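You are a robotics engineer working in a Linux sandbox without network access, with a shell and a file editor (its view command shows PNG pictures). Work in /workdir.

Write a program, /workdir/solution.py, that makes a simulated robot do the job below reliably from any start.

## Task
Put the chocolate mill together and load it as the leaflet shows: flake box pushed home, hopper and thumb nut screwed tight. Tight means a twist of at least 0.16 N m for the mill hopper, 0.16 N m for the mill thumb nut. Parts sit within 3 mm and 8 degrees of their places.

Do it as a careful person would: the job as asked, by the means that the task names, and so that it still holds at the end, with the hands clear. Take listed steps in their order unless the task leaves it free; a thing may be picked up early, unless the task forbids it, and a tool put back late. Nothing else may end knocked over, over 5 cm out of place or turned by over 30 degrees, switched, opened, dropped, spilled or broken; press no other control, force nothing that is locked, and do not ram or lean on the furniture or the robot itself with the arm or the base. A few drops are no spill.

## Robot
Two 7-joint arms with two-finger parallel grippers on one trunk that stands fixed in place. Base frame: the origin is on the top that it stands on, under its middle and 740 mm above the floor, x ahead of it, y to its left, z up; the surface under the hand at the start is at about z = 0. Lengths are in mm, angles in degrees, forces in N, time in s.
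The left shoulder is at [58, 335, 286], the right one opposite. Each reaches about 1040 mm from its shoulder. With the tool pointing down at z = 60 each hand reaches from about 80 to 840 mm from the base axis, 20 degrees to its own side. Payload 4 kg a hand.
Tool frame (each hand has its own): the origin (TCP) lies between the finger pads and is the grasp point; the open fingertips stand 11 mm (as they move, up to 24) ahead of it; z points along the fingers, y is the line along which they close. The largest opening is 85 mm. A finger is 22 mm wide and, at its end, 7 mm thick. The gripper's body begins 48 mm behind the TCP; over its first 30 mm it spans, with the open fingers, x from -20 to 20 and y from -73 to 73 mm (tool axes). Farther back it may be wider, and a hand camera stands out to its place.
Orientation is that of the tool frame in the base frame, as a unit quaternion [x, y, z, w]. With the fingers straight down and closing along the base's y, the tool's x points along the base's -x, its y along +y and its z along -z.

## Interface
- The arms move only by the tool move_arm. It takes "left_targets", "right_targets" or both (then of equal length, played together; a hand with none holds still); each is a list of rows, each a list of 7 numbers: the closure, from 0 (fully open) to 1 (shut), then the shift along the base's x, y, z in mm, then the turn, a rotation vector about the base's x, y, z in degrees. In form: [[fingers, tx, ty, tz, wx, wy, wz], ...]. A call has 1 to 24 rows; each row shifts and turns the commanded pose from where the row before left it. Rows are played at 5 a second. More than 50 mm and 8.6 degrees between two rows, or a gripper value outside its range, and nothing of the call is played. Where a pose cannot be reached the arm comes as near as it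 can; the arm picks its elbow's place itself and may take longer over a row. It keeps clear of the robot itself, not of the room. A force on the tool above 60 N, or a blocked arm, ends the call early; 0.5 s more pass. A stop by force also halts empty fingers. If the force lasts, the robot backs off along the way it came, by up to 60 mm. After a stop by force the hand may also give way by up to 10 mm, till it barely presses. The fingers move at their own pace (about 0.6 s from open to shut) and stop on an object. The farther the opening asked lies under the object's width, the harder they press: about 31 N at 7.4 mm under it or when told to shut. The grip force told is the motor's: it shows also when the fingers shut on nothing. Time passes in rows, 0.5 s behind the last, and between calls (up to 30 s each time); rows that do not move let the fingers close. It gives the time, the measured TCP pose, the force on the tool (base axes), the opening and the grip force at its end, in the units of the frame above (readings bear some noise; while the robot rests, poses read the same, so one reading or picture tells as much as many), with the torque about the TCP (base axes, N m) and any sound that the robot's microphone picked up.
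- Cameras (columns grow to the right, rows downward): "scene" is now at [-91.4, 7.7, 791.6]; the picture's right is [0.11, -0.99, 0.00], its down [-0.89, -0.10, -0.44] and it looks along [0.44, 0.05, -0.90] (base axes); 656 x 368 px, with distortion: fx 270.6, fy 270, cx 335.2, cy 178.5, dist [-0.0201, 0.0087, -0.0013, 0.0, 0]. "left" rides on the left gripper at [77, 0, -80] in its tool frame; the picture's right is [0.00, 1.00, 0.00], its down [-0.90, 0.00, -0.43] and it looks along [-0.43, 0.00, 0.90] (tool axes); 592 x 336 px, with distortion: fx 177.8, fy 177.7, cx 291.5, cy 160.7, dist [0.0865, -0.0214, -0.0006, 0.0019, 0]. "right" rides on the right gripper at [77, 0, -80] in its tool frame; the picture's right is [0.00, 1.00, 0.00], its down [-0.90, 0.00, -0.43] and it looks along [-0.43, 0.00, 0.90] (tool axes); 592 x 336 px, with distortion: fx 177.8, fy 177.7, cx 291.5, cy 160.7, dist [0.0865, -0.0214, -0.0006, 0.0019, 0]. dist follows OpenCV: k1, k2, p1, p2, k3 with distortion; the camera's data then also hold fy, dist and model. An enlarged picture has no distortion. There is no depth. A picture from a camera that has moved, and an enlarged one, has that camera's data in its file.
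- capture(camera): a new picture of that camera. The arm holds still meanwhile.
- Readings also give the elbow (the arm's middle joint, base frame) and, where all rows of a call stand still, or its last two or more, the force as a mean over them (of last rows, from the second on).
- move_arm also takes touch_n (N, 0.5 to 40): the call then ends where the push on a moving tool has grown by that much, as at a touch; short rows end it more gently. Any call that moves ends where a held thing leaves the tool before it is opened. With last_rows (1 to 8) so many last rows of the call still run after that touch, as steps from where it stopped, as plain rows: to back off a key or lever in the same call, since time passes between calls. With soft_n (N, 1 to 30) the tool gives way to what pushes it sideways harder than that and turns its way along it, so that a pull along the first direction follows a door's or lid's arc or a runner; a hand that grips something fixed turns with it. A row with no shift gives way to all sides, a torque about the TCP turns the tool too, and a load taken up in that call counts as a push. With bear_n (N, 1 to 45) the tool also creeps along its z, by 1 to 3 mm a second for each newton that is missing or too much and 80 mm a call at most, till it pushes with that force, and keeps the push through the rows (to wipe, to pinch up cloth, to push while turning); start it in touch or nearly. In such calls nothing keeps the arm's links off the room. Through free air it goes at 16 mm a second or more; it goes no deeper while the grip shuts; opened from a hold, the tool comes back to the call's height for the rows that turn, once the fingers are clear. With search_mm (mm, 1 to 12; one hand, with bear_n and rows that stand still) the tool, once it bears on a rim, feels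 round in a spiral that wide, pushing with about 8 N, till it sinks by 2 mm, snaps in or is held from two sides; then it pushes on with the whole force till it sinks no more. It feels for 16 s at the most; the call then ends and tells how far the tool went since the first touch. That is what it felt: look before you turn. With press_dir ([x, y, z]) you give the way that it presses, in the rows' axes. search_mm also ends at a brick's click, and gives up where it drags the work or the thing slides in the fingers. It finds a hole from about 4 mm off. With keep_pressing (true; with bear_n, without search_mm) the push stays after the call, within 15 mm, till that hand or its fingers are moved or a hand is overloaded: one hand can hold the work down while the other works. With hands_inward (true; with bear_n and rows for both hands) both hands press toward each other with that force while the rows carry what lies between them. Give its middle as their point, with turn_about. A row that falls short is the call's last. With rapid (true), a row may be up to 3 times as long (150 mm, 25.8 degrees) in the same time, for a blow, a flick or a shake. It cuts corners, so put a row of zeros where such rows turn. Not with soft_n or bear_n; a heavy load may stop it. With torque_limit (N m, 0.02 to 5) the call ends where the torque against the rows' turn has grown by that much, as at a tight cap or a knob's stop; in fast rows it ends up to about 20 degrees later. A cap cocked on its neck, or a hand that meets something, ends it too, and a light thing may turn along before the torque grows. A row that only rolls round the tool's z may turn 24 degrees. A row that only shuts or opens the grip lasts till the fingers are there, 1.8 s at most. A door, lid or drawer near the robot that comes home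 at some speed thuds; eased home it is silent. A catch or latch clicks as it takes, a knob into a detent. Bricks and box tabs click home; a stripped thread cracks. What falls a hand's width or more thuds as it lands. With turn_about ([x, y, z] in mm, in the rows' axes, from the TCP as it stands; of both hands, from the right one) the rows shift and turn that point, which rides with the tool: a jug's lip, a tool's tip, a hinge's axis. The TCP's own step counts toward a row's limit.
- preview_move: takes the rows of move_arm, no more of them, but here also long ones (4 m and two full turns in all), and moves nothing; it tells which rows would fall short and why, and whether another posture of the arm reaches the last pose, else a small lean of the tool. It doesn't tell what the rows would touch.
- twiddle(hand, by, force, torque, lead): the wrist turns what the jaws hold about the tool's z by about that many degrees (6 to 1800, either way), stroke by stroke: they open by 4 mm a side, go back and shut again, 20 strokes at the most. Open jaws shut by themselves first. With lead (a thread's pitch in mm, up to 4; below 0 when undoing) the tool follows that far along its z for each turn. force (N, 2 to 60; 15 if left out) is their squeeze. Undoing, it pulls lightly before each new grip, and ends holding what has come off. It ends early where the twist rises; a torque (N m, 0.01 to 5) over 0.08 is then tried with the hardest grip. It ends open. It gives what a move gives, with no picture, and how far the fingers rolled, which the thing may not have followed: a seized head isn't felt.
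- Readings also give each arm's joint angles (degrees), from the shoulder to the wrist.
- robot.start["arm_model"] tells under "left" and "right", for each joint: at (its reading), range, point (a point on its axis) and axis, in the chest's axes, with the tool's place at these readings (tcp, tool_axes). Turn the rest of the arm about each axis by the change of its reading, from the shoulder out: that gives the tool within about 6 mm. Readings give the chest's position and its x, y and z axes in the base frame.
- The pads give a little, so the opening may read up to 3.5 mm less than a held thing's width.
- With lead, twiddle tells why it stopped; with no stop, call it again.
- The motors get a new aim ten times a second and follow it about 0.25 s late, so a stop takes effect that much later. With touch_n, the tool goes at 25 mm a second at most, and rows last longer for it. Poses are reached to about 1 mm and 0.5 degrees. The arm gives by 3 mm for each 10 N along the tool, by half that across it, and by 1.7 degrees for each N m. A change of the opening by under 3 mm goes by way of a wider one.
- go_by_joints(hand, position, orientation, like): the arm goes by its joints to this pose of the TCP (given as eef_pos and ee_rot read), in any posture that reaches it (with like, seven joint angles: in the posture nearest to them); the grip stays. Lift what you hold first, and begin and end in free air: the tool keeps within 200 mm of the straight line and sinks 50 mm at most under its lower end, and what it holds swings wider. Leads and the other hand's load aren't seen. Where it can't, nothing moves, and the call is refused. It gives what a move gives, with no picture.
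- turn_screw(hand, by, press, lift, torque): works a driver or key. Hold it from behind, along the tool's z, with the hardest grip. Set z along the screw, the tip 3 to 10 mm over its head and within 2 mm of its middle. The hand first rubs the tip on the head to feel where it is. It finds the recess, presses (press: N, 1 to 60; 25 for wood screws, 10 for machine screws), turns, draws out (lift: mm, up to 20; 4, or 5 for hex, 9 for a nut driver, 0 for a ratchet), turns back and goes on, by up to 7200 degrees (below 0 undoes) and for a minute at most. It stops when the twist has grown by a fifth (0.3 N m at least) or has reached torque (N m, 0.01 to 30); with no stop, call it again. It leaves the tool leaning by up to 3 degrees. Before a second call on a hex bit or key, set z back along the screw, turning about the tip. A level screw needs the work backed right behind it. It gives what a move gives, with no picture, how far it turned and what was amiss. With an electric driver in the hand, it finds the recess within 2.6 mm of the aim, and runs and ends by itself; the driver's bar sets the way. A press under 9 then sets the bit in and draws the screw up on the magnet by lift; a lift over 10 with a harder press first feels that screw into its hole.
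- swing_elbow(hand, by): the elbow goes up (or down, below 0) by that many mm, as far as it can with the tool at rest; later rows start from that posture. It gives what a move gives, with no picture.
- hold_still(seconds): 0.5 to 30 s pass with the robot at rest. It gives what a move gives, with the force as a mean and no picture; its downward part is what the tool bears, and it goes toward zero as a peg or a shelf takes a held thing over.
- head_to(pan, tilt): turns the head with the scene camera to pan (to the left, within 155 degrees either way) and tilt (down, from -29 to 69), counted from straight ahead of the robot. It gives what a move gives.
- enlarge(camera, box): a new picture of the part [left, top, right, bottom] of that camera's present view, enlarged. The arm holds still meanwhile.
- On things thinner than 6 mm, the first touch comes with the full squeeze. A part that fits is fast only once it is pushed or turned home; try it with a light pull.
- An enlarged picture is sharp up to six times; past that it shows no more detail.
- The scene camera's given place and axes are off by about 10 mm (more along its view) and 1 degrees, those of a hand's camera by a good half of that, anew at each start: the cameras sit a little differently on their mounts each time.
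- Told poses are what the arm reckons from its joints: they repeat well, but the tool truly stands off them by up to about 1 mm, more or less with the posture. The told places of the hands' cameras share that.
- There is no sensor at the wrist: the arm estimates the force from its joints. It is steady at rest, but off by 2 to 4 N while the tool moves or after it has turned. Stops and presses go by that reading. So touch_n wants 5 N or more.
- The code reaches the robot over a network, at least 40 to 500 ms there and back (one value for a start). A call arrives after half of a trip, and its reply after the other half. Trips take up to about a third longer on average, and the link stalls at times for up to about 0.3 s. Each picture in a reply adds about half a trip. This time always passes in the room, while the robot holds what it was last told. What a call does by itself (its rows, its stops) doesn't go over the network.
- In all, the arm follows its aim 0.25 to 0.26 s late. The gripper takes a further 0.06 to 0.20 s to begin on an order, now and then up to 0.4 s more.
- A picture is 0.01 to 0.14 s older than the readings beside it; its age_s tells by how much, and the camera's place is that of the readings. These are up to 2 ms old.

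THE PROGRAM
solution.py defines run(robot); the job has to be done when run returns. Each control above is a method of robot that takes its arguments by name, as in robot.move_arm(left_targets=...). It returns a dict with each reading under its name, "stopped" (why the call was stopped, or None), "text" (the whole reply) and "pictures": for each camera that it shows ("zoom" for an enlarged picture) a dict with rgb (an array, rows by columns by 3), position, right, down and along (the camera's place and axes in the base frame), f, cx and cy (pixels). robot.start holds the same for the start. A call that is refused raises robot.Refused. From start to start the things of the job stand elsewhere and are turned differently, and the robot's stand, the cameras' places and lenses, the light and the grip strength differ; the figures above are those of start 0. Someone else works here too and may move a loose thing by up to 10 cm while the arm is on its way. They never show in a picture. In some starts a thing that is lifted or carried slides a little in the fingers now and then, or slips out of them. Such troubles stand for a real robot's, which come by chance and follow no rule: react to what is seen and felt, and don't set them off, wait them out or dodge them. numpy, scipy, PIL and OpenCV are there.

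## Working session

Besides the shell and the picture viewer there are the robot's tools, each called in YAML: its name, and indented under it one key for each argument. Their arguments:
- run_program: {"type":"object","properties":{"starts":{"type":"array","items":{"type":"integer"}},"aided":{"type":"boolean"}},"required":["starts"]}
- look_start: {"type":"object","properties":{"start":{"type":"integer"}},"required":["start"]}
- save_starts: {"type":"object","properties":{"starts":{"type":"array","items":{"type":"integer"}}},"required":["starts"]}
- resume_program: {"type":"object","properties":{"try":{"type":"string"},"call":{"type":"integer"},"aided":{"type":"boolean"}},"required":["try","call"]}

Start 0 reads:
clock: 0.0
left_eef_pos: [395.0, 234.4, 362.9]
left_ee_rot: [0.0, 1.0, 0.0, -0.001]
left_wrist_force: [0.0, 0.0, 0.0]
left_moment: [0.0, 0.0, 0.0]
left_grip_width: 85.0
left_grasp_force: 0.1
left_joint angles: [-23.2, 8.2, -45.0, 89.9, 5.8, 84.4, 157.9]
left_elbow: [108.0, 358.0, 703.1]
right_eef_pos: [445.1, -118.8, 317.3]
right_ee_rot: [0.002, 1.0, 0.0, 0.001]
right_wrist_force: [0.0, 0.0, 0.0]
right_moment: [0.0, 0.0, 0.0]
right_grip_width: 85.0
right_grasp_force: 0.1
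right_joint angles: [5.4, 21.5, -34.2, 82.0, 12.1, 80.2, 140.1]
right_elbow: [211.1, -322.1, 679.1]
chest position: [0.1, 0.0, 285.8]
chest axes: [[1.0, 0.0, 0.0], [0.0, 1.0, 0.0], [0.0, 0.0, 1.0]]
head pan, tilt: [6.4, 63.7]
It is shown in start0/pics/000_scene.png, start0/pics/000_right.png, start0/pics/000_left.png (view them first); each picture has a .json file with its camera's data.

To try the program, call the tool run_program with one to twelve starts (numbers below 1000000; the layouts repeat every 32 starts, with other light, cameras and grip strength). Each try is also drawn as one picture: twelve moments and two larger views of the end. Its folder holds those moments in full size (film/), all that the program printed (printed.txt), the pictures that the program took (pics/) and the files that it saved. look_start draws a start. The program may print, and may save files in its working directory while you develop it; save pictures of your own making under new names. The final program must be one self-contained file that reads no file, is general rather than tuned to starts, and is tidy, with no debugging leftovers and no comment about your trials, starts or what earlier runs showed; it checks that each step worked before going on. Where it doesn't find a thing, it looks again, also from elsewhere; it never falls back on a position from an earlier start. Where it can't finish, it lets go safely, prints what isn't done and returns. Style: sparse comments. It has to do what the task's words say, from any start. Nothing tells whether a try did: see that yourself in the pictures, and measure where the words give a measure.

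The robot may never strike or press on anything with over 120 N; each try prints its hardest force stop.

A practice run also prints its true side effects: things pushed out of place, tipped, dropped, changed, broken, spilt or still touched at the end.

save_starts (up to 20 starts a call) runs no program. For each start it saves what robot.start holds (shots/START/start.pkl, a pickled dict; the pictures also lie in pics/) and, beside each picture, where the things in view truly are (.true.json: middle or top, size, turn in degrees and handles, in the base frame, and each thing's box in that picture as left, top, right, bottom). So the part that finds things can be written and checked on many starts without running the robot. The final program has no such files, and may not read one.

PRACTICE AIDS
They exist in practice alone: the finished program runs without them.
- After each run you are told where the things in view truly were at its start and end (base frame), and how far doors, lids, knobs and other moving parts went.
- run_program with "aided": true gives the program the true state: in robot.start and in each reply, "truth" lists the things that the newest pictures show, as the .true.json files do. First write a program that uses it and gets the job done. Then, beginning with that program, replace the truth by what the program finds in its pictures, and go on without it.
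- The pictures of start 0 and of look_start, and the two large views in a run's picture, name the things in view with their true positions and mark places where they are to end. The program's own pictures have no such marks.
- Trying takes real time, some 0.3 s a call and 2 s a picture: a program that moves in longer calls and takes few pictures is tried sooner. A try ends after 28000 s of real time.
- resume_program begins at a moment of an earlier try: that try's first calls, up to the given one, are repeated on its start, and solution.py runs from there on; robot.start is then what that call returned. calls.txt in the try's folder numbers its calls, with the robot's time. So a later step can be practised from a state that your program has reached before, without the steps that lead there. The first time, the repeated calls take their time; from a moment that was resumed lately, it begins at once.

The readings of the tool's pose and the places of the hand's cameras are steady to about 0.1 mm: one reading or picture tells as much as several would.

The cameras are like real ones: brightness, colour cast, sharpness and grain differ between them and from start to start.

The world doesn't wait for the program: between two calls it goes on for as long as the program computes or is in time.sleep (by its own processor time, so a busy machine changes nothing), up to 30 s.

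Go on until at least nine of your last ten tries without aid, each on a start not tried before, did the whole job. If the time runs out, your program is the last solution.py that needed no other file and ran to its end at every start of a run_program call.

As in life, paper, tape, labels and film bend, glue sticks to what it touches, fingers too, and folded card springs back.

```bash
cd /workdir && ls -laR . | head -50 && cat start0/pics/*.json; nproc; free -g; python3 -c "import sys; print(sys.version)"; pip list 2>/dev/null
```

```text
.:
total 16
drwxr-xr-x  4 agent agent 4096 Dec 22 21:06 .
drwxr-xr-x 22 root  root  4096 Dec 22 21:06 ..
drwxr-xr-x  2 agent agent 4096 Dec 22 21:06 pics
drwxr-xr-x  3 agent agent 4096 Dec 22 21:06 start0

./pics:
total 8
drwxr-xr-x 2 agent agent 4096 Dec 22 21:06 .
drwxr-xr-x 4 agent agent 4096 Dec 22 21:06 ..

./start0:
total 12
drwxr-xr-x 3 agent agent 4096 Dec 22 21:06 .
drwxr-xr-x 4 agent agent 4096 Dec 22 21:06 ..
drwxr-xr-x 2 agent agent 4096 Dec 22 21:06 pics

./start0/pics:
total 896
drwxr-xr-x 2 agent agent   4096 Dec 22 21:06 .
drwxr-xr-x 3 agent agent   4096 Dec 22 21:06 ..
-rw-r--r-- 1 agent agent    270 Jan  1  1970 000_left.json
-rw-r--r-- 1 agent agent 255518 Jan  1  1970 000_left.png
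-rw-r--r-- 1 agent agent    273 Jan  1  1970 000_right.json
-rw-r--r-- 1 agent agent 299325 Jan  1  1970 000_right.png
-rw-r--r-- 1 agent agent    268 Jan  1  1970 000_scene.json
-rw-r--r-- 1 agent agent 332758 Jan  1  1970 000_scene.png
{"position": [317.9, 235.3, 443.9], "right": [0.0016, 1.0, 0.0013], "down": [0.9032, -0.002, 0.4291], "along": [0.4291, 0.0004, -0.9032], "f": 177.8, "cx": 291.5, "cy": 160.7, "fy": 177.7, "dist": [0.0865, -0.0214, -0.0006, 0.0019, 0], "model": "radial", "age_s": 0.041}{"position": [366.9, -119.5, 396.5], "right": [0.0037, 1.0, 0.0007], "down": [0.9021, -0.0036, 0.4315], "along": [0.4315, -0.0009, -0.9021], "f": 177.8, "cx": 291.5, "cy": 160.7, "fy": 177.7, "dist": [0.0865, -0.0214, -0.0006, 0.0019, 0], "model": "radial", "age_s": 0.043}{"position": [-91.4, 7.7, 791.6], "right": [0.1117, -0.9937, 0.0], "down": [-0.8909, -0.1001, -0.443], "along": [0.4403, 0.0495, -0.8965], "f": 270.6, "cx": 335.2, "cy": 178.5, "fy": 270.0, "dist": [-0.0201, 0.0087, -0.0013, 0.0, 0], "model": "radial", "age_s": 0.027}2
               total        used        free      shared  buff/cache   available
Mem:               3           0           3           0           0           3
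Swap:              0           0           0
3.13.15 (main, Aug  5 2026, 12:25:43) [GCC 15.3.0]
```

View /workdir/start0/pics/000_scene.png

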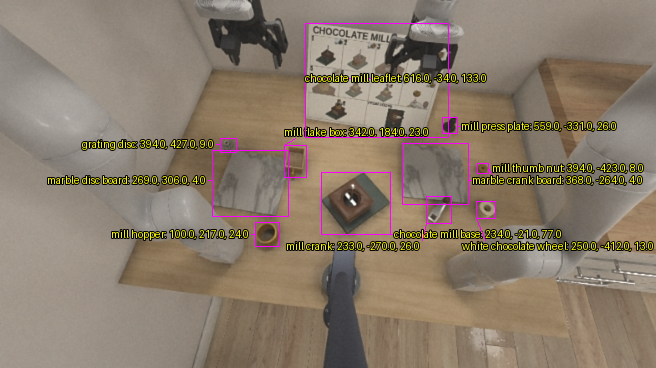

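View /workdir/start0/pics/000_right.png

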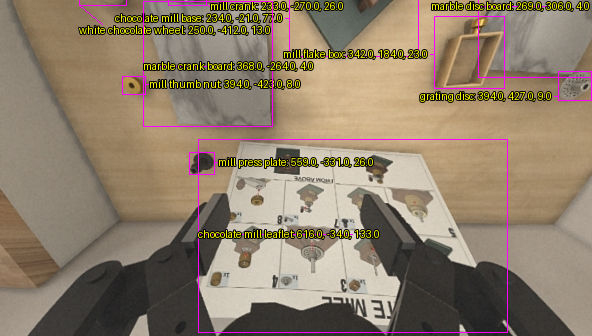

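View /workdir/start0/pics/000_left.png

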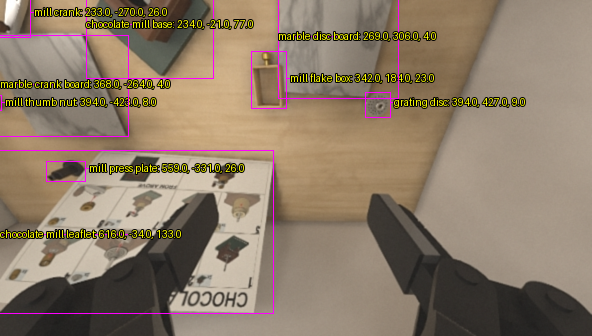

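```bash
cd /workdir && cat > solution.py <<'EOF'
import numpy as np, json
from PIL import Image
def run(robot):
    s = robot.start
    print({k:v for k,v in s.items() if k not in ('pictures',)})
    for i,box in enumerate([[300,15,455,140],[300,20,380,85],[370,20,450,85],[300,70,380,135],[365,70,445,135],[315,165,395,240],[270,135,325,185],[205,125,255,165],[245,215,290,255],[415,185,505,235],[425,105,500,180]]):
        r = robot.enlarge(camera='scene', box=box)
        print(r['text'])
        p = r['pictures']['zoom']
        print({k:(v if k!='rgb' else v.shape) for k,v in p.items()})
EOF
```

```text
(no output)
```

run_program:
  starts: [0]
  aided: true

```text
start 0: the program ran to its end; ended at 2 s after 11 calls; force stops 0; side effects: none; picture: runs/001_start0/film.png
truly, at the start (base frame, mm): chocolate mill base middle [234.0, -21.0, 77.0], turned 42.0 degrees; mill flake box middle [342.0, 184.0, 23.0], turned -88.0 degrees; grating disc middle [394.0, 427.0, 9.0], turned 24.0 degrees; white chocolate wheel middle [250.0, -412.0, 13.0], turned -40.0 degrees; mill press plate middle [559.0, -331.0, 26.0], turned -71.0 degrees; mill crank middle [233.0, -270.0, 26.0], turned -33.0 degrees; mill hopper middle [100.0, 217.0, 24.0], turned 73.0 degrees; mill thumb nut middle [394.0, -423.0, 8.0], turned -73.0 degrees; chocolate mill leaflet middle [616.0, -34.0, 133.0], turned -94.0 degrees; marble crank board middle [368.0, -264.0, 4.0], turned -90.0 degrees; marble disc board middle [269.0, 306.0, 4.0], turned -93.0 degrees
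truly, at the end (base frame, mm): chocolate mill base middle [234.0, -21.0, 77.0], turned 42.0 degrees; mill flake box middle [342.0, 184.0, 23.0], turned -88.0 degrees; grating disc middle [394.0, 427.0, 9.0], turned 24.0 degrees; white chocolate wheel middle [250.0, -412.0, 13.0], turned -40.0 degrees; mill press plate middle [559.0, -331.0, 26.0], turned -71.0 degrees; mill crank middle [233.0, -270.0, 26.0], turned -33.0 degrees; mill hopper middle [100.0, 217.0, 24.0], turned 73.0 degrees; mill thumb nut middle [394.0, -423.0, 8.0], turned -73.0 degrees; chocolate mill leaflet middle [616.0, -34.0, 133.0], turned -94.0 degrees; marble crank board middle [368.0, -264.0, 4.0], turned -90.0 degrees; marble disc board middle [269.0, 306.0, 4.0], turned -93.0 degrees
3,  0.0495, -0.8965]), 'f': 1530.8, 'cx': -97.7, 'cy': 903.8, 'age_s': 0.034, 'rgb': (373, 656, 3)}
5.71 times; it has an f, cx and cy of its own
{'position': array([-91.4,   7.7, 791.6]), 'right': array([ 0.1117, -0.9937,  0.    ]), 'down': array([-0.8909, -0.1001, -0.443 ]), 'along': array([ 0.4403,  0.0495, -0.8965]), 'f': 1544.6, 'cx': 300.4, 'cy': 621.6, 'age_s': 0.041, 'rgb': (373, 656, 3)}
5.69 times; it has an f, cx and cy of its own
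{'position': array([-91.4,   7.7, 791.6]), 'right': array([ 0.1117, -0.9937,  0.    ]), 'down': array([-0.8909, -0.1001, -0.443 ]), 'along': array([ 0.4403,  0.0495, -0.8965]), 'f': 1538.6, 'cx': -70.6, 'cy': 620.6, 'age_s': 0.047, 'rgb': (373, 656, 3)}
4.95 times; it has an f, cx and cy of its own
{'position': array([-91.4,   7.7, 791.6]), 'right': array([ 0.1117, -0.9937,  0.    ]), 'down': array([-0.8909, -0.1001, -0.443 ]), 'along': array([ 0.4403,  0.0495, -0.8965]), 'f': 1340.1, 'cx': 229.6, 'cy': 66.7, 'age_s': 0.04, 'rgb': (373, 656, 3)}
7.43 times; it has an f, cx and cy of its own
{'position': array([-91.4,   7.7, 791.6]), 'right': array([ 0.1117, -0.9937,  0.    ]), 'down': array([-0.8909, -0.1001, -0.443 ]), 'along': array([ 0.4403,  0.0495, -0.8965]), 'f': 2011.3, 'cx': 608.5, 'cy': 324.4, 'age_s': 0.037, 'rgb': (373, 656, 3)}
9.26 times; it has an f, cx and cy of its own
{'position': array([-91.4,   7.7, 791.6]), 'right': array([ 0.1117, -0.9937,  0.    ]), 'down': array([-0.8909, -0.1001, -0.443 ]), 'along': array([ 0.4403,  0.0495, -0.8965]), 'f': 2504.7, 'cx': 1305.1, 'cy': 497.8, 'age_s': 0.034, 'rgb': (373, 656, 3)}
9.22 times; it has an f, cx and cy of its own
{'position': array([-91.4,   7.7, 791.6]), 'right': array([ 0.1117, -0.9937,  0.    ]), 'down': array([-0.8909, -0.1001, -0.443 ]), 'along': array([ 0.4403,  0.0495, -0.8965]), 'f': 2494.3, 'cx': 953.8, 'cy': -337.6, 'age_s': 0.05, 'rgb': (373, 656, 3)}
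7.19 times; it has an f, cx and cy of its own
{'position': array([-91.4,   7.7, 791.6]), 'right': array([ 0.1117, -0.9937,  0.    ]), 'down': array([-0.8909, -0.1001, -0.443 ]), 'along': array([ 0.4403,  0.0495, -0.8965]), 'f': 1945.6, 'cx': -574.7, 'cy': -42.8, 'age_s': 0.047, 'rgb': (373, 656, 3)}
4.93 times; it has an f, cx and cy of its own
{'position': array([-91.4,   7.7, 791.6]), 'right': array([ 0.1117, -0.9937,  0.    ]), 'down': array([-0.8909, -0.1001, -0.443 ]), 'along': array([ 0.4403,  0.0495, -0.8965]), 'f': 1334.2, 'cx': -302.9, 'cy': 364.6, 'age_s': 0.04, 'rgb': (373, 656, 3)}
```

save_starts:
  starts: [0,1,2,3,4,5,6,7,8,9,10,11,12,13,14,15]

```text
shots/0: start.pkl, pics/000_scene.true.json, pics/000_right.true.json, pics/000_left.true.json
shots/1: start.pkl, pics/000_scene.true.json, pics/000_right.true.json, pics/000_left.true.json
shots/2: start.pkl, pics/000_scene.true.json, pics/000_right.true.json, pics/000_left.true.json
shots/3: start.pkl, pics/000_scene.true.json, pics/000_right.true.json, pics/000_left.true.json
shots/4: start.pkl, pics/000_scene.true.json, pics/000_right.true.json, pics/000_left.true.json
shots/5: start.pkl, pics/000_scene.true.json, pics/000_right.true.json, pics/000_left.true.json
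shots/6: start.pkl, pics/000_scene.true.json, pics/000_right.true.json, pics/000_left.true.json
shots/7: start.pkl, pics/000_scene.true.json, pics/000_right.true.json, pics/000_left.true.json
shots/8: start.pkl, pics/000_scene.true.json, pics/000_right.true.json, pics/000_left.true.json
shots/9: start.pkl, pics/000_scene.true.json, pics/000_right.true.json, pics/000_left.true.json
shots/10: start.pkl, pics/000_scene.true.json, pics/000_right.true.json, pics/000_left.true.json
shots/11: start.pkl, pics/000_scene.true.json, pics/000_right.true.json, pics/000_left.true.json
shots/12: start.pkl, pics/000_scene.true.json, pics/000_right.true.json, pics/000_left.true.json
shots/13: start.pkl, pics/000_scene.true.json, pics/000_right.true.json, pics/000_left.true.json
shots/14: start.pkl, pics/000_scene.true.json, pics/000_right.true.json, pics/000_left.true.json
shots/15: start.pkl, pics/000_scene.true.json, pics/000_right.true.json, pics/000_left.true.json
```

```bash
cd /workdir && ls -R runs/001_start0 shots/0; head -c 9000 runs/001_start0/printed.txt; cat runs/001_start0/calls.txt; cat shots/0/pics/000_scene.true.json
```

```text
runs/001_start0:
calls.txt
film
film.png
pics
printed.txt
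solution.py

runs/001_start0/film:
00_0s.png
01_0s.png
02_0s.png
03_0s.png
04_0s.png
05_0s.png
06_2s.png
07_2s.png
08_2s.png
09_2s.png
10_2s.png
11_2s.png

runs/001_start0/pics:
000_left.json
000_left.png
000_right.json
000_right.png
000_scene.json
000_scene.png
001_zoom.json
001_zoom.png
002_zoom.json
002_zoom.png
003_zoom.json
003_zoom.png
004_zoom.json
004_zoom.png
005_zoom.json
005_zoom.png
006_zoom.json
006_zoom.png
007_zoom.json
007_zoom.png
008_zoom.json
008_zoom.png
009_zoom.json
009_zoom.png
010_zoom.json
010_zoom.png
011_zoom.json
011_zoom.png

shots/0:
pics
start.pkl

shots/0/pics:
000_left.json
000_left.png
000_left.true.json
000_right.json
000_right.png
000_right.true.json
000_scene.json
000_scene.png
000_scene.true.json
{'stopped': None, 'text': 'clock: 0.0\nleft_eef_pos: [395.0, 234.4, 362.9]\nleft_ee_rot: [0.0, 1.0, 0.0, -0.001]\nleft_wrist_force: [0.0, 0.0, 0.0]\nleft_moment: [0.0, 0.0, 0.0]\nleft_grip_width: 85.0\nleft_grasp_force: 0.1\nleft_joint angles: [-23.2, 8.2, -45.0, 89.9, 5.8, 84.4, 157.9]\nleft_elbow: [108.0, 358.0, 703.1]\nright_eef_pos: [445.1, -118.8, 317.3]\nright_ee_rot: [0.002, 1.0, 0.0, 0.001]\nright_wrist_force: [0.0, 0.0, 0.0]\nright_moment: [0.0, 0.0, 0.0]\nright_grip_width: 85.0\nright_grasp_force: 0.1\nright_joint angles: [5.4, 21.5, -34.2, 82.0, 12.1, 80.2, 140.1]\nright_elbow: [211.1, -322.1, 679.1]\nchest position: [0.1, 0.0, 285.8]\nchest axes: [[1.0, 0.0, 0.0], [0.0, 1.0, 0.0], [0.0, 0.0, 1.0]]\nhead pan, tilt: [6.4, 63.7]', 'clock': 0.0, 'left_eef_pos': [395.0, 234.4, 362.9], 'left_ee_rot': [0.0, 1.0, 0.0, -0.001], 'left_wrist_force': [0.0, 0.0, 0.0], 'left_moment': [0.0, 0.0, 0.0], 'left_grip_width': 85.0, 'left_grasp_force': 0.1, 'left_joint angles': [-23.2, 8.2, -45.0, 89.9, 5.8, 84.4, 157.9], 'left_elbow': [108.0, 358.0,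 703.1], 'right_eef_pos': [445.1, -118.8, 317.3], 'right_ee_rot': [0.002, 1.0, 0.0, 0.001], 'right_wrist_force': [0.0, 0.0, 0.0], 'right_moment': [0.0, 0.0, 0.0], 'right_grip_width': 85.0, 'right_grasp_force': 0.1, 'right_joint angles': [5.4, 21.5, -34.2, 82.0, 12.1, 80.2, 140.1], 'right_elbow': [211.1, -322.1, 679.1], 'chest position': [0.1, 0.0, 285.8], 'chest axes': [[1.0, 0.0, 0.0], [0.0, 1.0, 0.0], [0.0, 0.0, 1.0]], 'head pan, tilt': [6.4, 63.7], 'truth': [{'name': 'chocolate mill base', 'centre': [234.0, -21.0, 77.0], 'size': [130.0, 165.0, 153.0], 'yaw': 42.0, 'tilt': 0, 'foot_top_z': [0.0, 153.0]}, {'name': 'mill flake box', 'centre': [342.0, 184.0, 23.0], 'size': [57.0, 100.0, 35.0], 'yaw': -88.0, 'tilt': 11, 'foot_top_z': [0.0, 46.0]}, {'name': 'grating disc', 'centre': [394.0, 427.0, 9.0], 'size': [54.0, 51.0, 18.0], 'yaw': 24.0, 'tilt': 0, 'foot_top_z': [0.0, 18.0]}, {'name': 'white chocolate wheel', 'centre': [250.0, -412.0, 13.0], 'size': [45.0, 43.0, 26.0], 'yaw': -40.0, 'tilt': 0, 'foot_top_z': [0.0, 26.0]}, {'name': 'mill press plate', 'centre': [559.0, -331.0, 26.0], 'size': [46.0, 43.0, 51.0], 'yaw': -71.0, 'tilt': 0, 'foot_top_z': [0.0, 51.0]}, {'name': 'mill crank', 'centre': [233.0, -270.0, 26.0], 'size': [85.0, 26.0, 43.0], 'yaw': -33.0, 'tilt': 6, 'foot_top_z': [0.0, 52.0]}, {'name': 'mill hopper', 'centre': [100.0, 217.0, 24.0], 'size': [59.0, 59.0, 48.0], 'yaw': 73.0, 'tilt': 0, 'foot_top_z': [0.0, 48.0]}, {'name': 'mill thumb nut', 'centre': [394.0, -423.0, 8.0], 'size': [30.0, 30.0, 16.0], 'yaw': -73.0, 'tilt': 0, 'foot_top_z': [0.0, 16.0]}, {'name': 'chocolate mill leaflet', 'centre': [616.0, -34.0, 133.0], 'size': [420.0, 193.0, 265.0], 'yaw': -94.0, 'tilt': 0, 'foot_top_z': [0.0, 265.0]}, {'name': 'marble crank board', 'centre': [368.0, -264.0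, 4.0], 'size': [200.0, 200.0, 8.0], 'yaw': -90.0, 'tilt': 0, 'foot_top_z': [0.0, 8.0]}, {'name': 'marble disc board', 'centre': [269.0, 306.0, 4.0], 'size': [200.0, 200.0, 8.0], 'yaw': -93.0, 'tilt': 0, 'foot_top_z': [0.0, 8.0]}], 'arm_model': {'left': {'at': [-23.16, 8.17, -45.01, 89.93, 5.8, 84.39, 157.91], 'range': [[-175.0, 175.0], [-126.0, 126.0], [-175.0, 175.0], [2.0, 145.0], [-175.0, 175.0], [-117.0, 117.0], [-175.0, 175.0]], 'point': [[60.0, 330.0, -128.3], [57.9, 334.9, 0.0], [82.9, 352.6, 208.3], [108.0, 358.4, 417.2], [297.8, 274.4, 397.1], [395.4, 234.5, 386.6], [395.1, 234.5, 219.2]], 'axis': [[0.0, 0.0, -1.0], [-0.3934, 0.9194, 0.0], [0.1306, 0.0559, 0.9899], [0.3655, 0.9254, -0.1005], [0.9218, -0.3748, -0.0992], [0.3767, 0.9263, 0.0001], [-0.0012, 0.0006, -1.0]], 'slides': [False, False, False, False, False, False, False], 'tcp': [394.9, 234.5, 77.1], 'tool_axes': [[-1.0, 0.0007, 0.0012], [0.0007, 1.0, 0.0006], [-0.0012, 0.0006, -1.0]]}, 'right': {'at': [5.4, 21.47, -34.19, 81.96, 12.08, 80.19, 140.06], 'range': [[-175.0, 175.0], [-126.0, 126.0], [-175.0, 175.0], [2.0, 145.0], [-175.0, 175.0], [-117.0, 117.0], [-175.0, 175.0]], 'point': [[60.0, -330.0, -128.3], [60.5, -335.4, 0.0], [137.8, -334.4, 195.8], [210.6, -322.3, 392.9], [364.6, -185.9, 358.9], [444.8, -119.0, 340.9], [444.8, -118.8, 173.5]], 'axis': [[0.0, 0.0, 1.0], [-0.0942, 0.9956, 0.0], [-0.3643, -0.0345, -0.9306], [-0.5985, 0.7743, 0.2056], [-0.7575, -0.6305, 0.1695], [-0.6398, 0.7685, -0.0006], [-0.001, -0.0001, 1.0]], 'slides': [False, False, False, False, False, False, False], 'tcp': [445.0, -118.8, 31.4], 'tool_axes': [[-1.0, 0.0028, -0.001], [0.0028, 1.0, 0.0001], [0.001, 0.0001, -1.0]]}}}
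2.96 times; it has an f, cx and cy of its own
{'position': array([-91.4,   7.7, 791.6]), 'right': array([ 0.1117, -0.9937,  0.    ]), 'down': array([-0.8909, -0.1001, -0.443 ]), 'along': array([ 0.4403,  0.0495, -0.8965]), 'f': 800.0, 'cx': 201.8, 'cy': 487.1, 'age_s': 0.021, 'rgb': (373, 656, 3)}
5.68 times; it has an f, cx and cy of its own
{'position': array([-91.4,   7.7, 791.6]), 'right': array([ 0.1117, -0.9937,  0.    ]), 'down': array([-0.8909, -0.1001, -0.443 ]), 'along': array([ 0.4403,  0.0495, -0.8965]), 'f': 1536.7, 'cx': 300.6, 'cy': 905.8, 'age_s': 0.037, 'rgb': (373, 656, 3)}
5.66 times; it has an f, cx and cy of its own
{'position': array([-91.4,   7.7, 791.6]), 'right': array([ 0.1117, -0.9937,  0.    ]), 'down': array([-0.8909, -0.1001, -0.443 ]), 'along': array([ 0.4403,  0.0495, -0.8965]), 'f': 1530.8, 'cx': -97.7, 'cy': 903.8, 'age_s': 0.034, 'rgb': (373, 656, 3)}
5.71 times; it has an f, cx and cy of its own
{'position': array([-91.4,   7.7, 791.6]), 'right': array([ 0.1117, -0.9937,  0.    ]), 'down': array([-0.8909, -0.1001, -0.443 ]), 'along': array([ 0.4403,  0.0495, -0.8965]), 'f': 1544.6, 'cx': 300.4, 'cy': 621.6, 'age_s': 0.041, 'rgb': (373, 656, 3)}
5.69 times; it has an f, cx and cy of its own
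{'position': array([-91.4,   7.7, 791.6]), 'right': array([ 0.1117, -0.9937,  0.    ]), 'down': array([-0.8909, -0.1001, -0.443 ]), 'along': array([ 0.4403,  0.0495, -0.8965]), 'f': 1538.6, 'cx': -70.6, 'cy': 620.6, 'age_s': 0.047, 'rgb': (373, 656, 3)}
4.95 times; it has an f, cx and cy of its own
{'position': array([-91.4,   7.7, 791.6]), 'right': array([ 0.1117, -0.9937,  0.    ]), 'down': array([-0.8909, -0.1001, -0.443 ]), 'along': array([ 0.4403,  0.0495, -0.8965]), 'f': 1340.1, 'cx': 229.6, 'cy': 66.7, 'age_s': 0.04, 'rgb': (373, 656, 3)}
7.43 times; it has an f, cx and cy of its own
{'position': array([-91.4,   7.7, 791.6]), 'right': array([ 0.1117, -0.9937,  0.    ]), 'down': array([-0.8909, -0.1001, -0.443 ]), 'along': array([ 0.4403,  0.0495, -0.8965]), 'f': 2011.3, 'cx': 608.5, 'cy': 324.4, 'age_s': 0.037, 'rgb': (373, 656, 3)}
9.26 times; it has an f, cx and cy of its own
{'position': array([-91.4,   7.7, 791.6]), 'right': array([ 0.1117, -0.9937,  0.    ]), 'down': array([-0.8909, -0.1001, -0.443 ]), 'along': array([ 0.4403,  0.0495, -0.8965]), 'f': 2504.7, 'cx': 1305.1, 'cy': 497.8, 'age_s': 0.034, 'rgb': (373, 656, 3)}
9.22 times; it has an f, cx and cy of its own
{'position': array([-91.4,   7.7, 791.6]), 'right': array([ 0.1117, -0.9937,  0.    ]), 'down': array([-0.8909, -0.1001, -0.443 ]), 'along': array([ 0.4403,  0.0495, -0.8965]), 'f': 2494.3, 'cx': 953.8, 'cy': -337.6, 'age_s': 0.05, 'rgb': (373, 656, 3)}
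7.19 times; it has an f, cx and cy of its own
{'position': array([-91.4,   7.7, 791.6]), 'right': array([ 0.1117, -0.9937,  0.    ]), 'down': array([-0.8909, -0.1001, -0.443 ]), 'along': array([ 0.4403,  0.0495, -0.8965]), 'f': 1945.6, 'cx': -574.7, 'cy': -42.8, 'age_s': 0.047, 'rgb': (373, 656, 3)}
4.93 times; it has an f, cx and cy of its own
{'position': array([-91.4,   7.7, 791.6]), 'right': array([ 0.1117, -0.9937,  0.    ]), 'down': array([-0.8909, -0.1001, -0.443 ]), 'along': array([ 0.4403,  0.0495, -0.8965]), 'f': 1334.2, 'cx': -302.9, 'cy': 364.6, 'age_s': 0.04, 'rgb': (373, 656, 3)}
1 0.1 s enlarge
2 0.2 s enlarge
3 0.3 s enlarge
4 0.5 s enlarge
5 0.6 s enlarge
6 0.8 s enlarge
7 0.9 s enlarge
8 1.0 s enlarge
9 1.2 s enlarge
10 1.3 s enlarge
11 1.5 s enlarge
{"time_s": 0.0, "things": [{"name": "chocolate mill base", "centre": [234.0, -21.0, 77.0], "size": [130.0, 165.0, 153.0], "yaw": 42.0, "tilt": 0, "foot_top_z": [0.0, 153.0], "box": [321, 172, 390, 234]}, {"name": "mill flake box", "centre": [342.0, 184.0, 23.0], "size": [57.0, 100.0, 35.0], "yaw": -88.0, "tilt": 11, "foot_top_z": [0.0, 46.0], "box": [284, 145, 306, 177]}, {"name": "grating disc", "centre": [394.0, 427.0, 9.0], "size": [54.0, 51.0, 18.0], "yaw": 24.0, "tilt": 0, "foot_top_z": [0.0, 18.0], "box": [220, 138, 236, 152]}, {"name": "white chocolate wheel", "centre": [250.0, -412.0, 13.0], "size": [45.0, 43.0, 26.0], "yaw": -40.0, "tilt": 0, "foot_top_z": [0.0, 26.0], "box": [476, 201, 495, 218]}, {"name": "mill press plate", "centre": [559.0, -331.0, 26.0], "size": [46.0, 43.0, 51.0], "yaw": -71.0, "tilt": 0, "foot_top_z": [0.0, 51.0], "box": [442, 117, 457, 133]}, {"name": "mill crank", "centre": [233.0, -270.0, 26.0], "size": [85.0, 26.0, 43.0], "yaw": -33.0, "tilt": 6, "foot_top_z": [0.0, 52.0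], "box": [426, 196, 451, 223]}, {"name": "mill hopper", "centre": [100.0, 217.0, 24.0], "size": [59.0, 59.0, 48.0], "yaw": 73.0, "tilt": 0, "foot_top_z": [0.0, 48.0], "box": [255, 222, 279, 246]}, {"name": "mill thumb nut", "centre": [394.0, -423.0, 8.0], "size": [30.0, 30.0, 16.0], "yaw": -73.0, "tilt": 0, "foot_top_z": [0.0, 16.0], "box": [477, 163, 488, 173]}, {"name": "chocolate mill leaflet", "centre": [616.0, -34.0, 133.0], "size": [420.0, 193.0, 265.0], "yaw": -94.0, "tilt": 0, "foot_top_z": [0.0, 265.0], "box": [305, 23, 448, 137]}, {"name": "marble crank board", "centre": [368.0, -264.0, 4.0], "size": [200.0, 200.0, 8.0], "yaw": -90.0, "tilt": 0, "foot_top_z": [0.0, 8.0], "box": [402, 143, 468, 204]}, {"name": "marble disc board", "centre": [269.0, 306.0, 4.0], "size": [200.0, 200.0, 8.0], "yaw": -93.0, "tilt": 0, "foot_top_z": [0.0, 8.0], "box": [212, 150, 288, 216]}]}
```

View /workdir/runs/001_start0/film.png

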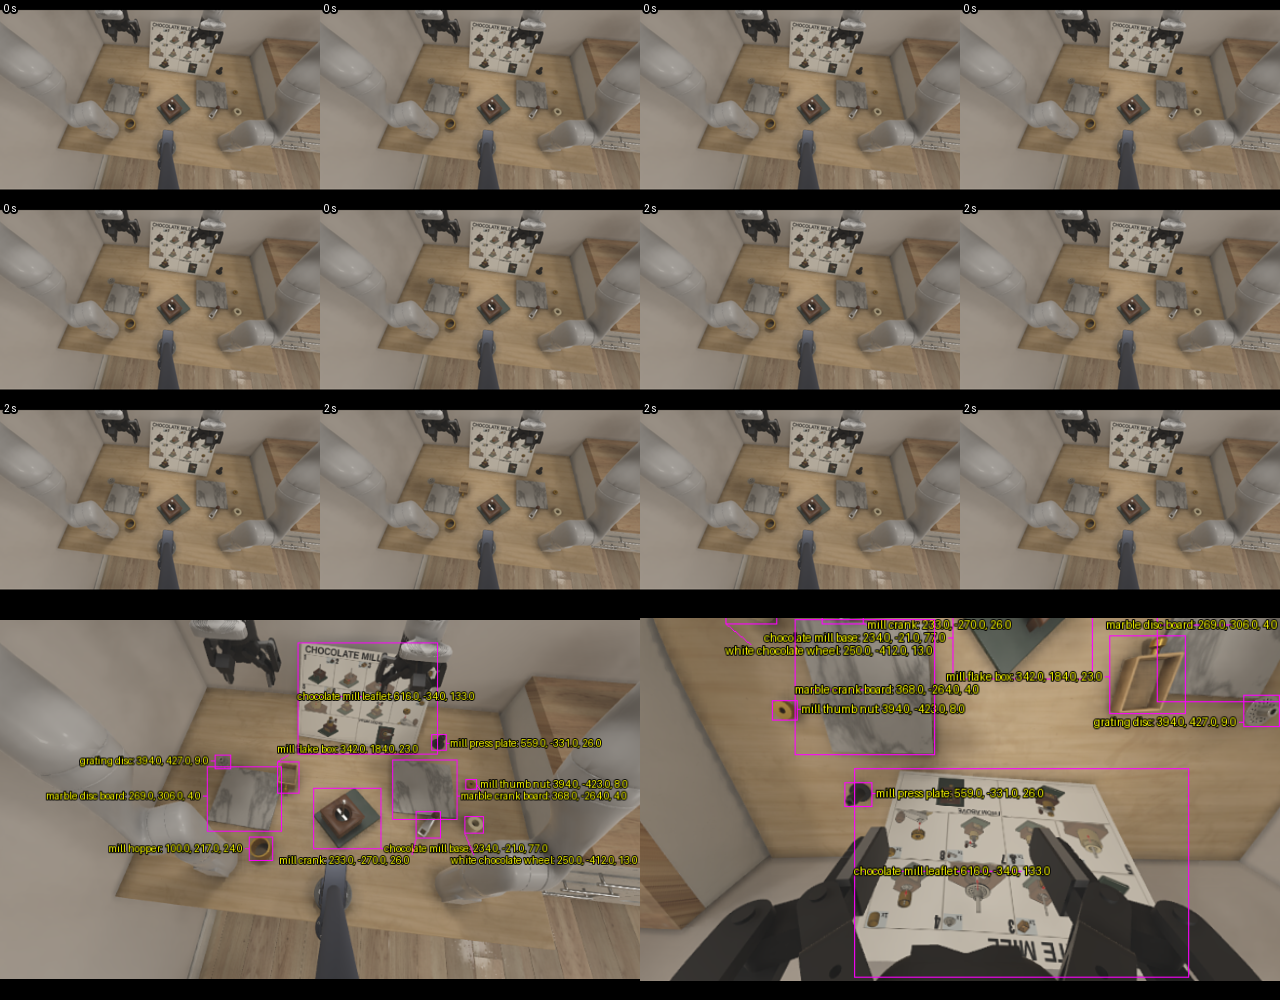

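```bash
cd /workdir && mkdir -p tools tmp && cat > tools/mont.py <<'EOF'
import sys
from PIL import Image, ImageDraw
def mont(files,out,cols=2,scale=1.0,label=True):
    ims=[Image.open(f).convert('RGB') if isinstance(f,str) else f for f in files]
    ims=[i.resize((int(i.width*scale),int(i.height*scale)),Image.LANCZOS) for i in ims]
    w=max(i.width for i in ims);h=max(i.height for i in ims)
    rows=(len(ims)+cols-1)//cols
    M=Image.new('RGB',(w*cols,h*rows))
    d=ImageDraw.Draw(M)
    for k,i in enumerate(ims):
        M.paste(i,((k%cols)*w,(k//cols)*h))
        if label and isinstance(files[k],str):
            d.text(((k%cols)*w+2,(k//cols)*h+2),files[k][-32:],fill=(255,255,0))
    M.save(out)
if __name__=='__main__':
    mont(sys.argv[4:],sys.argv[1],int(sys.argv[2]),float(sys.argv[3]))
EOF
python3 tools/mont.py tmp/a.png 2 1.3 runs/001_start0/pics/00[2-5]_zoom.png; python3 tools/mont.py tmp/b.png 2 1.1 runs/001_start0/pics/00[6-9]_zoom.png runs/001_start0/pics/01*_zoom.png; python3 tools/mont.py tmp/c.png 3 0.95 shots/{1,2,3,4,5,6,7,8,9,10,11,12}/pics/000_scene.png
```

```text
(no output)
```

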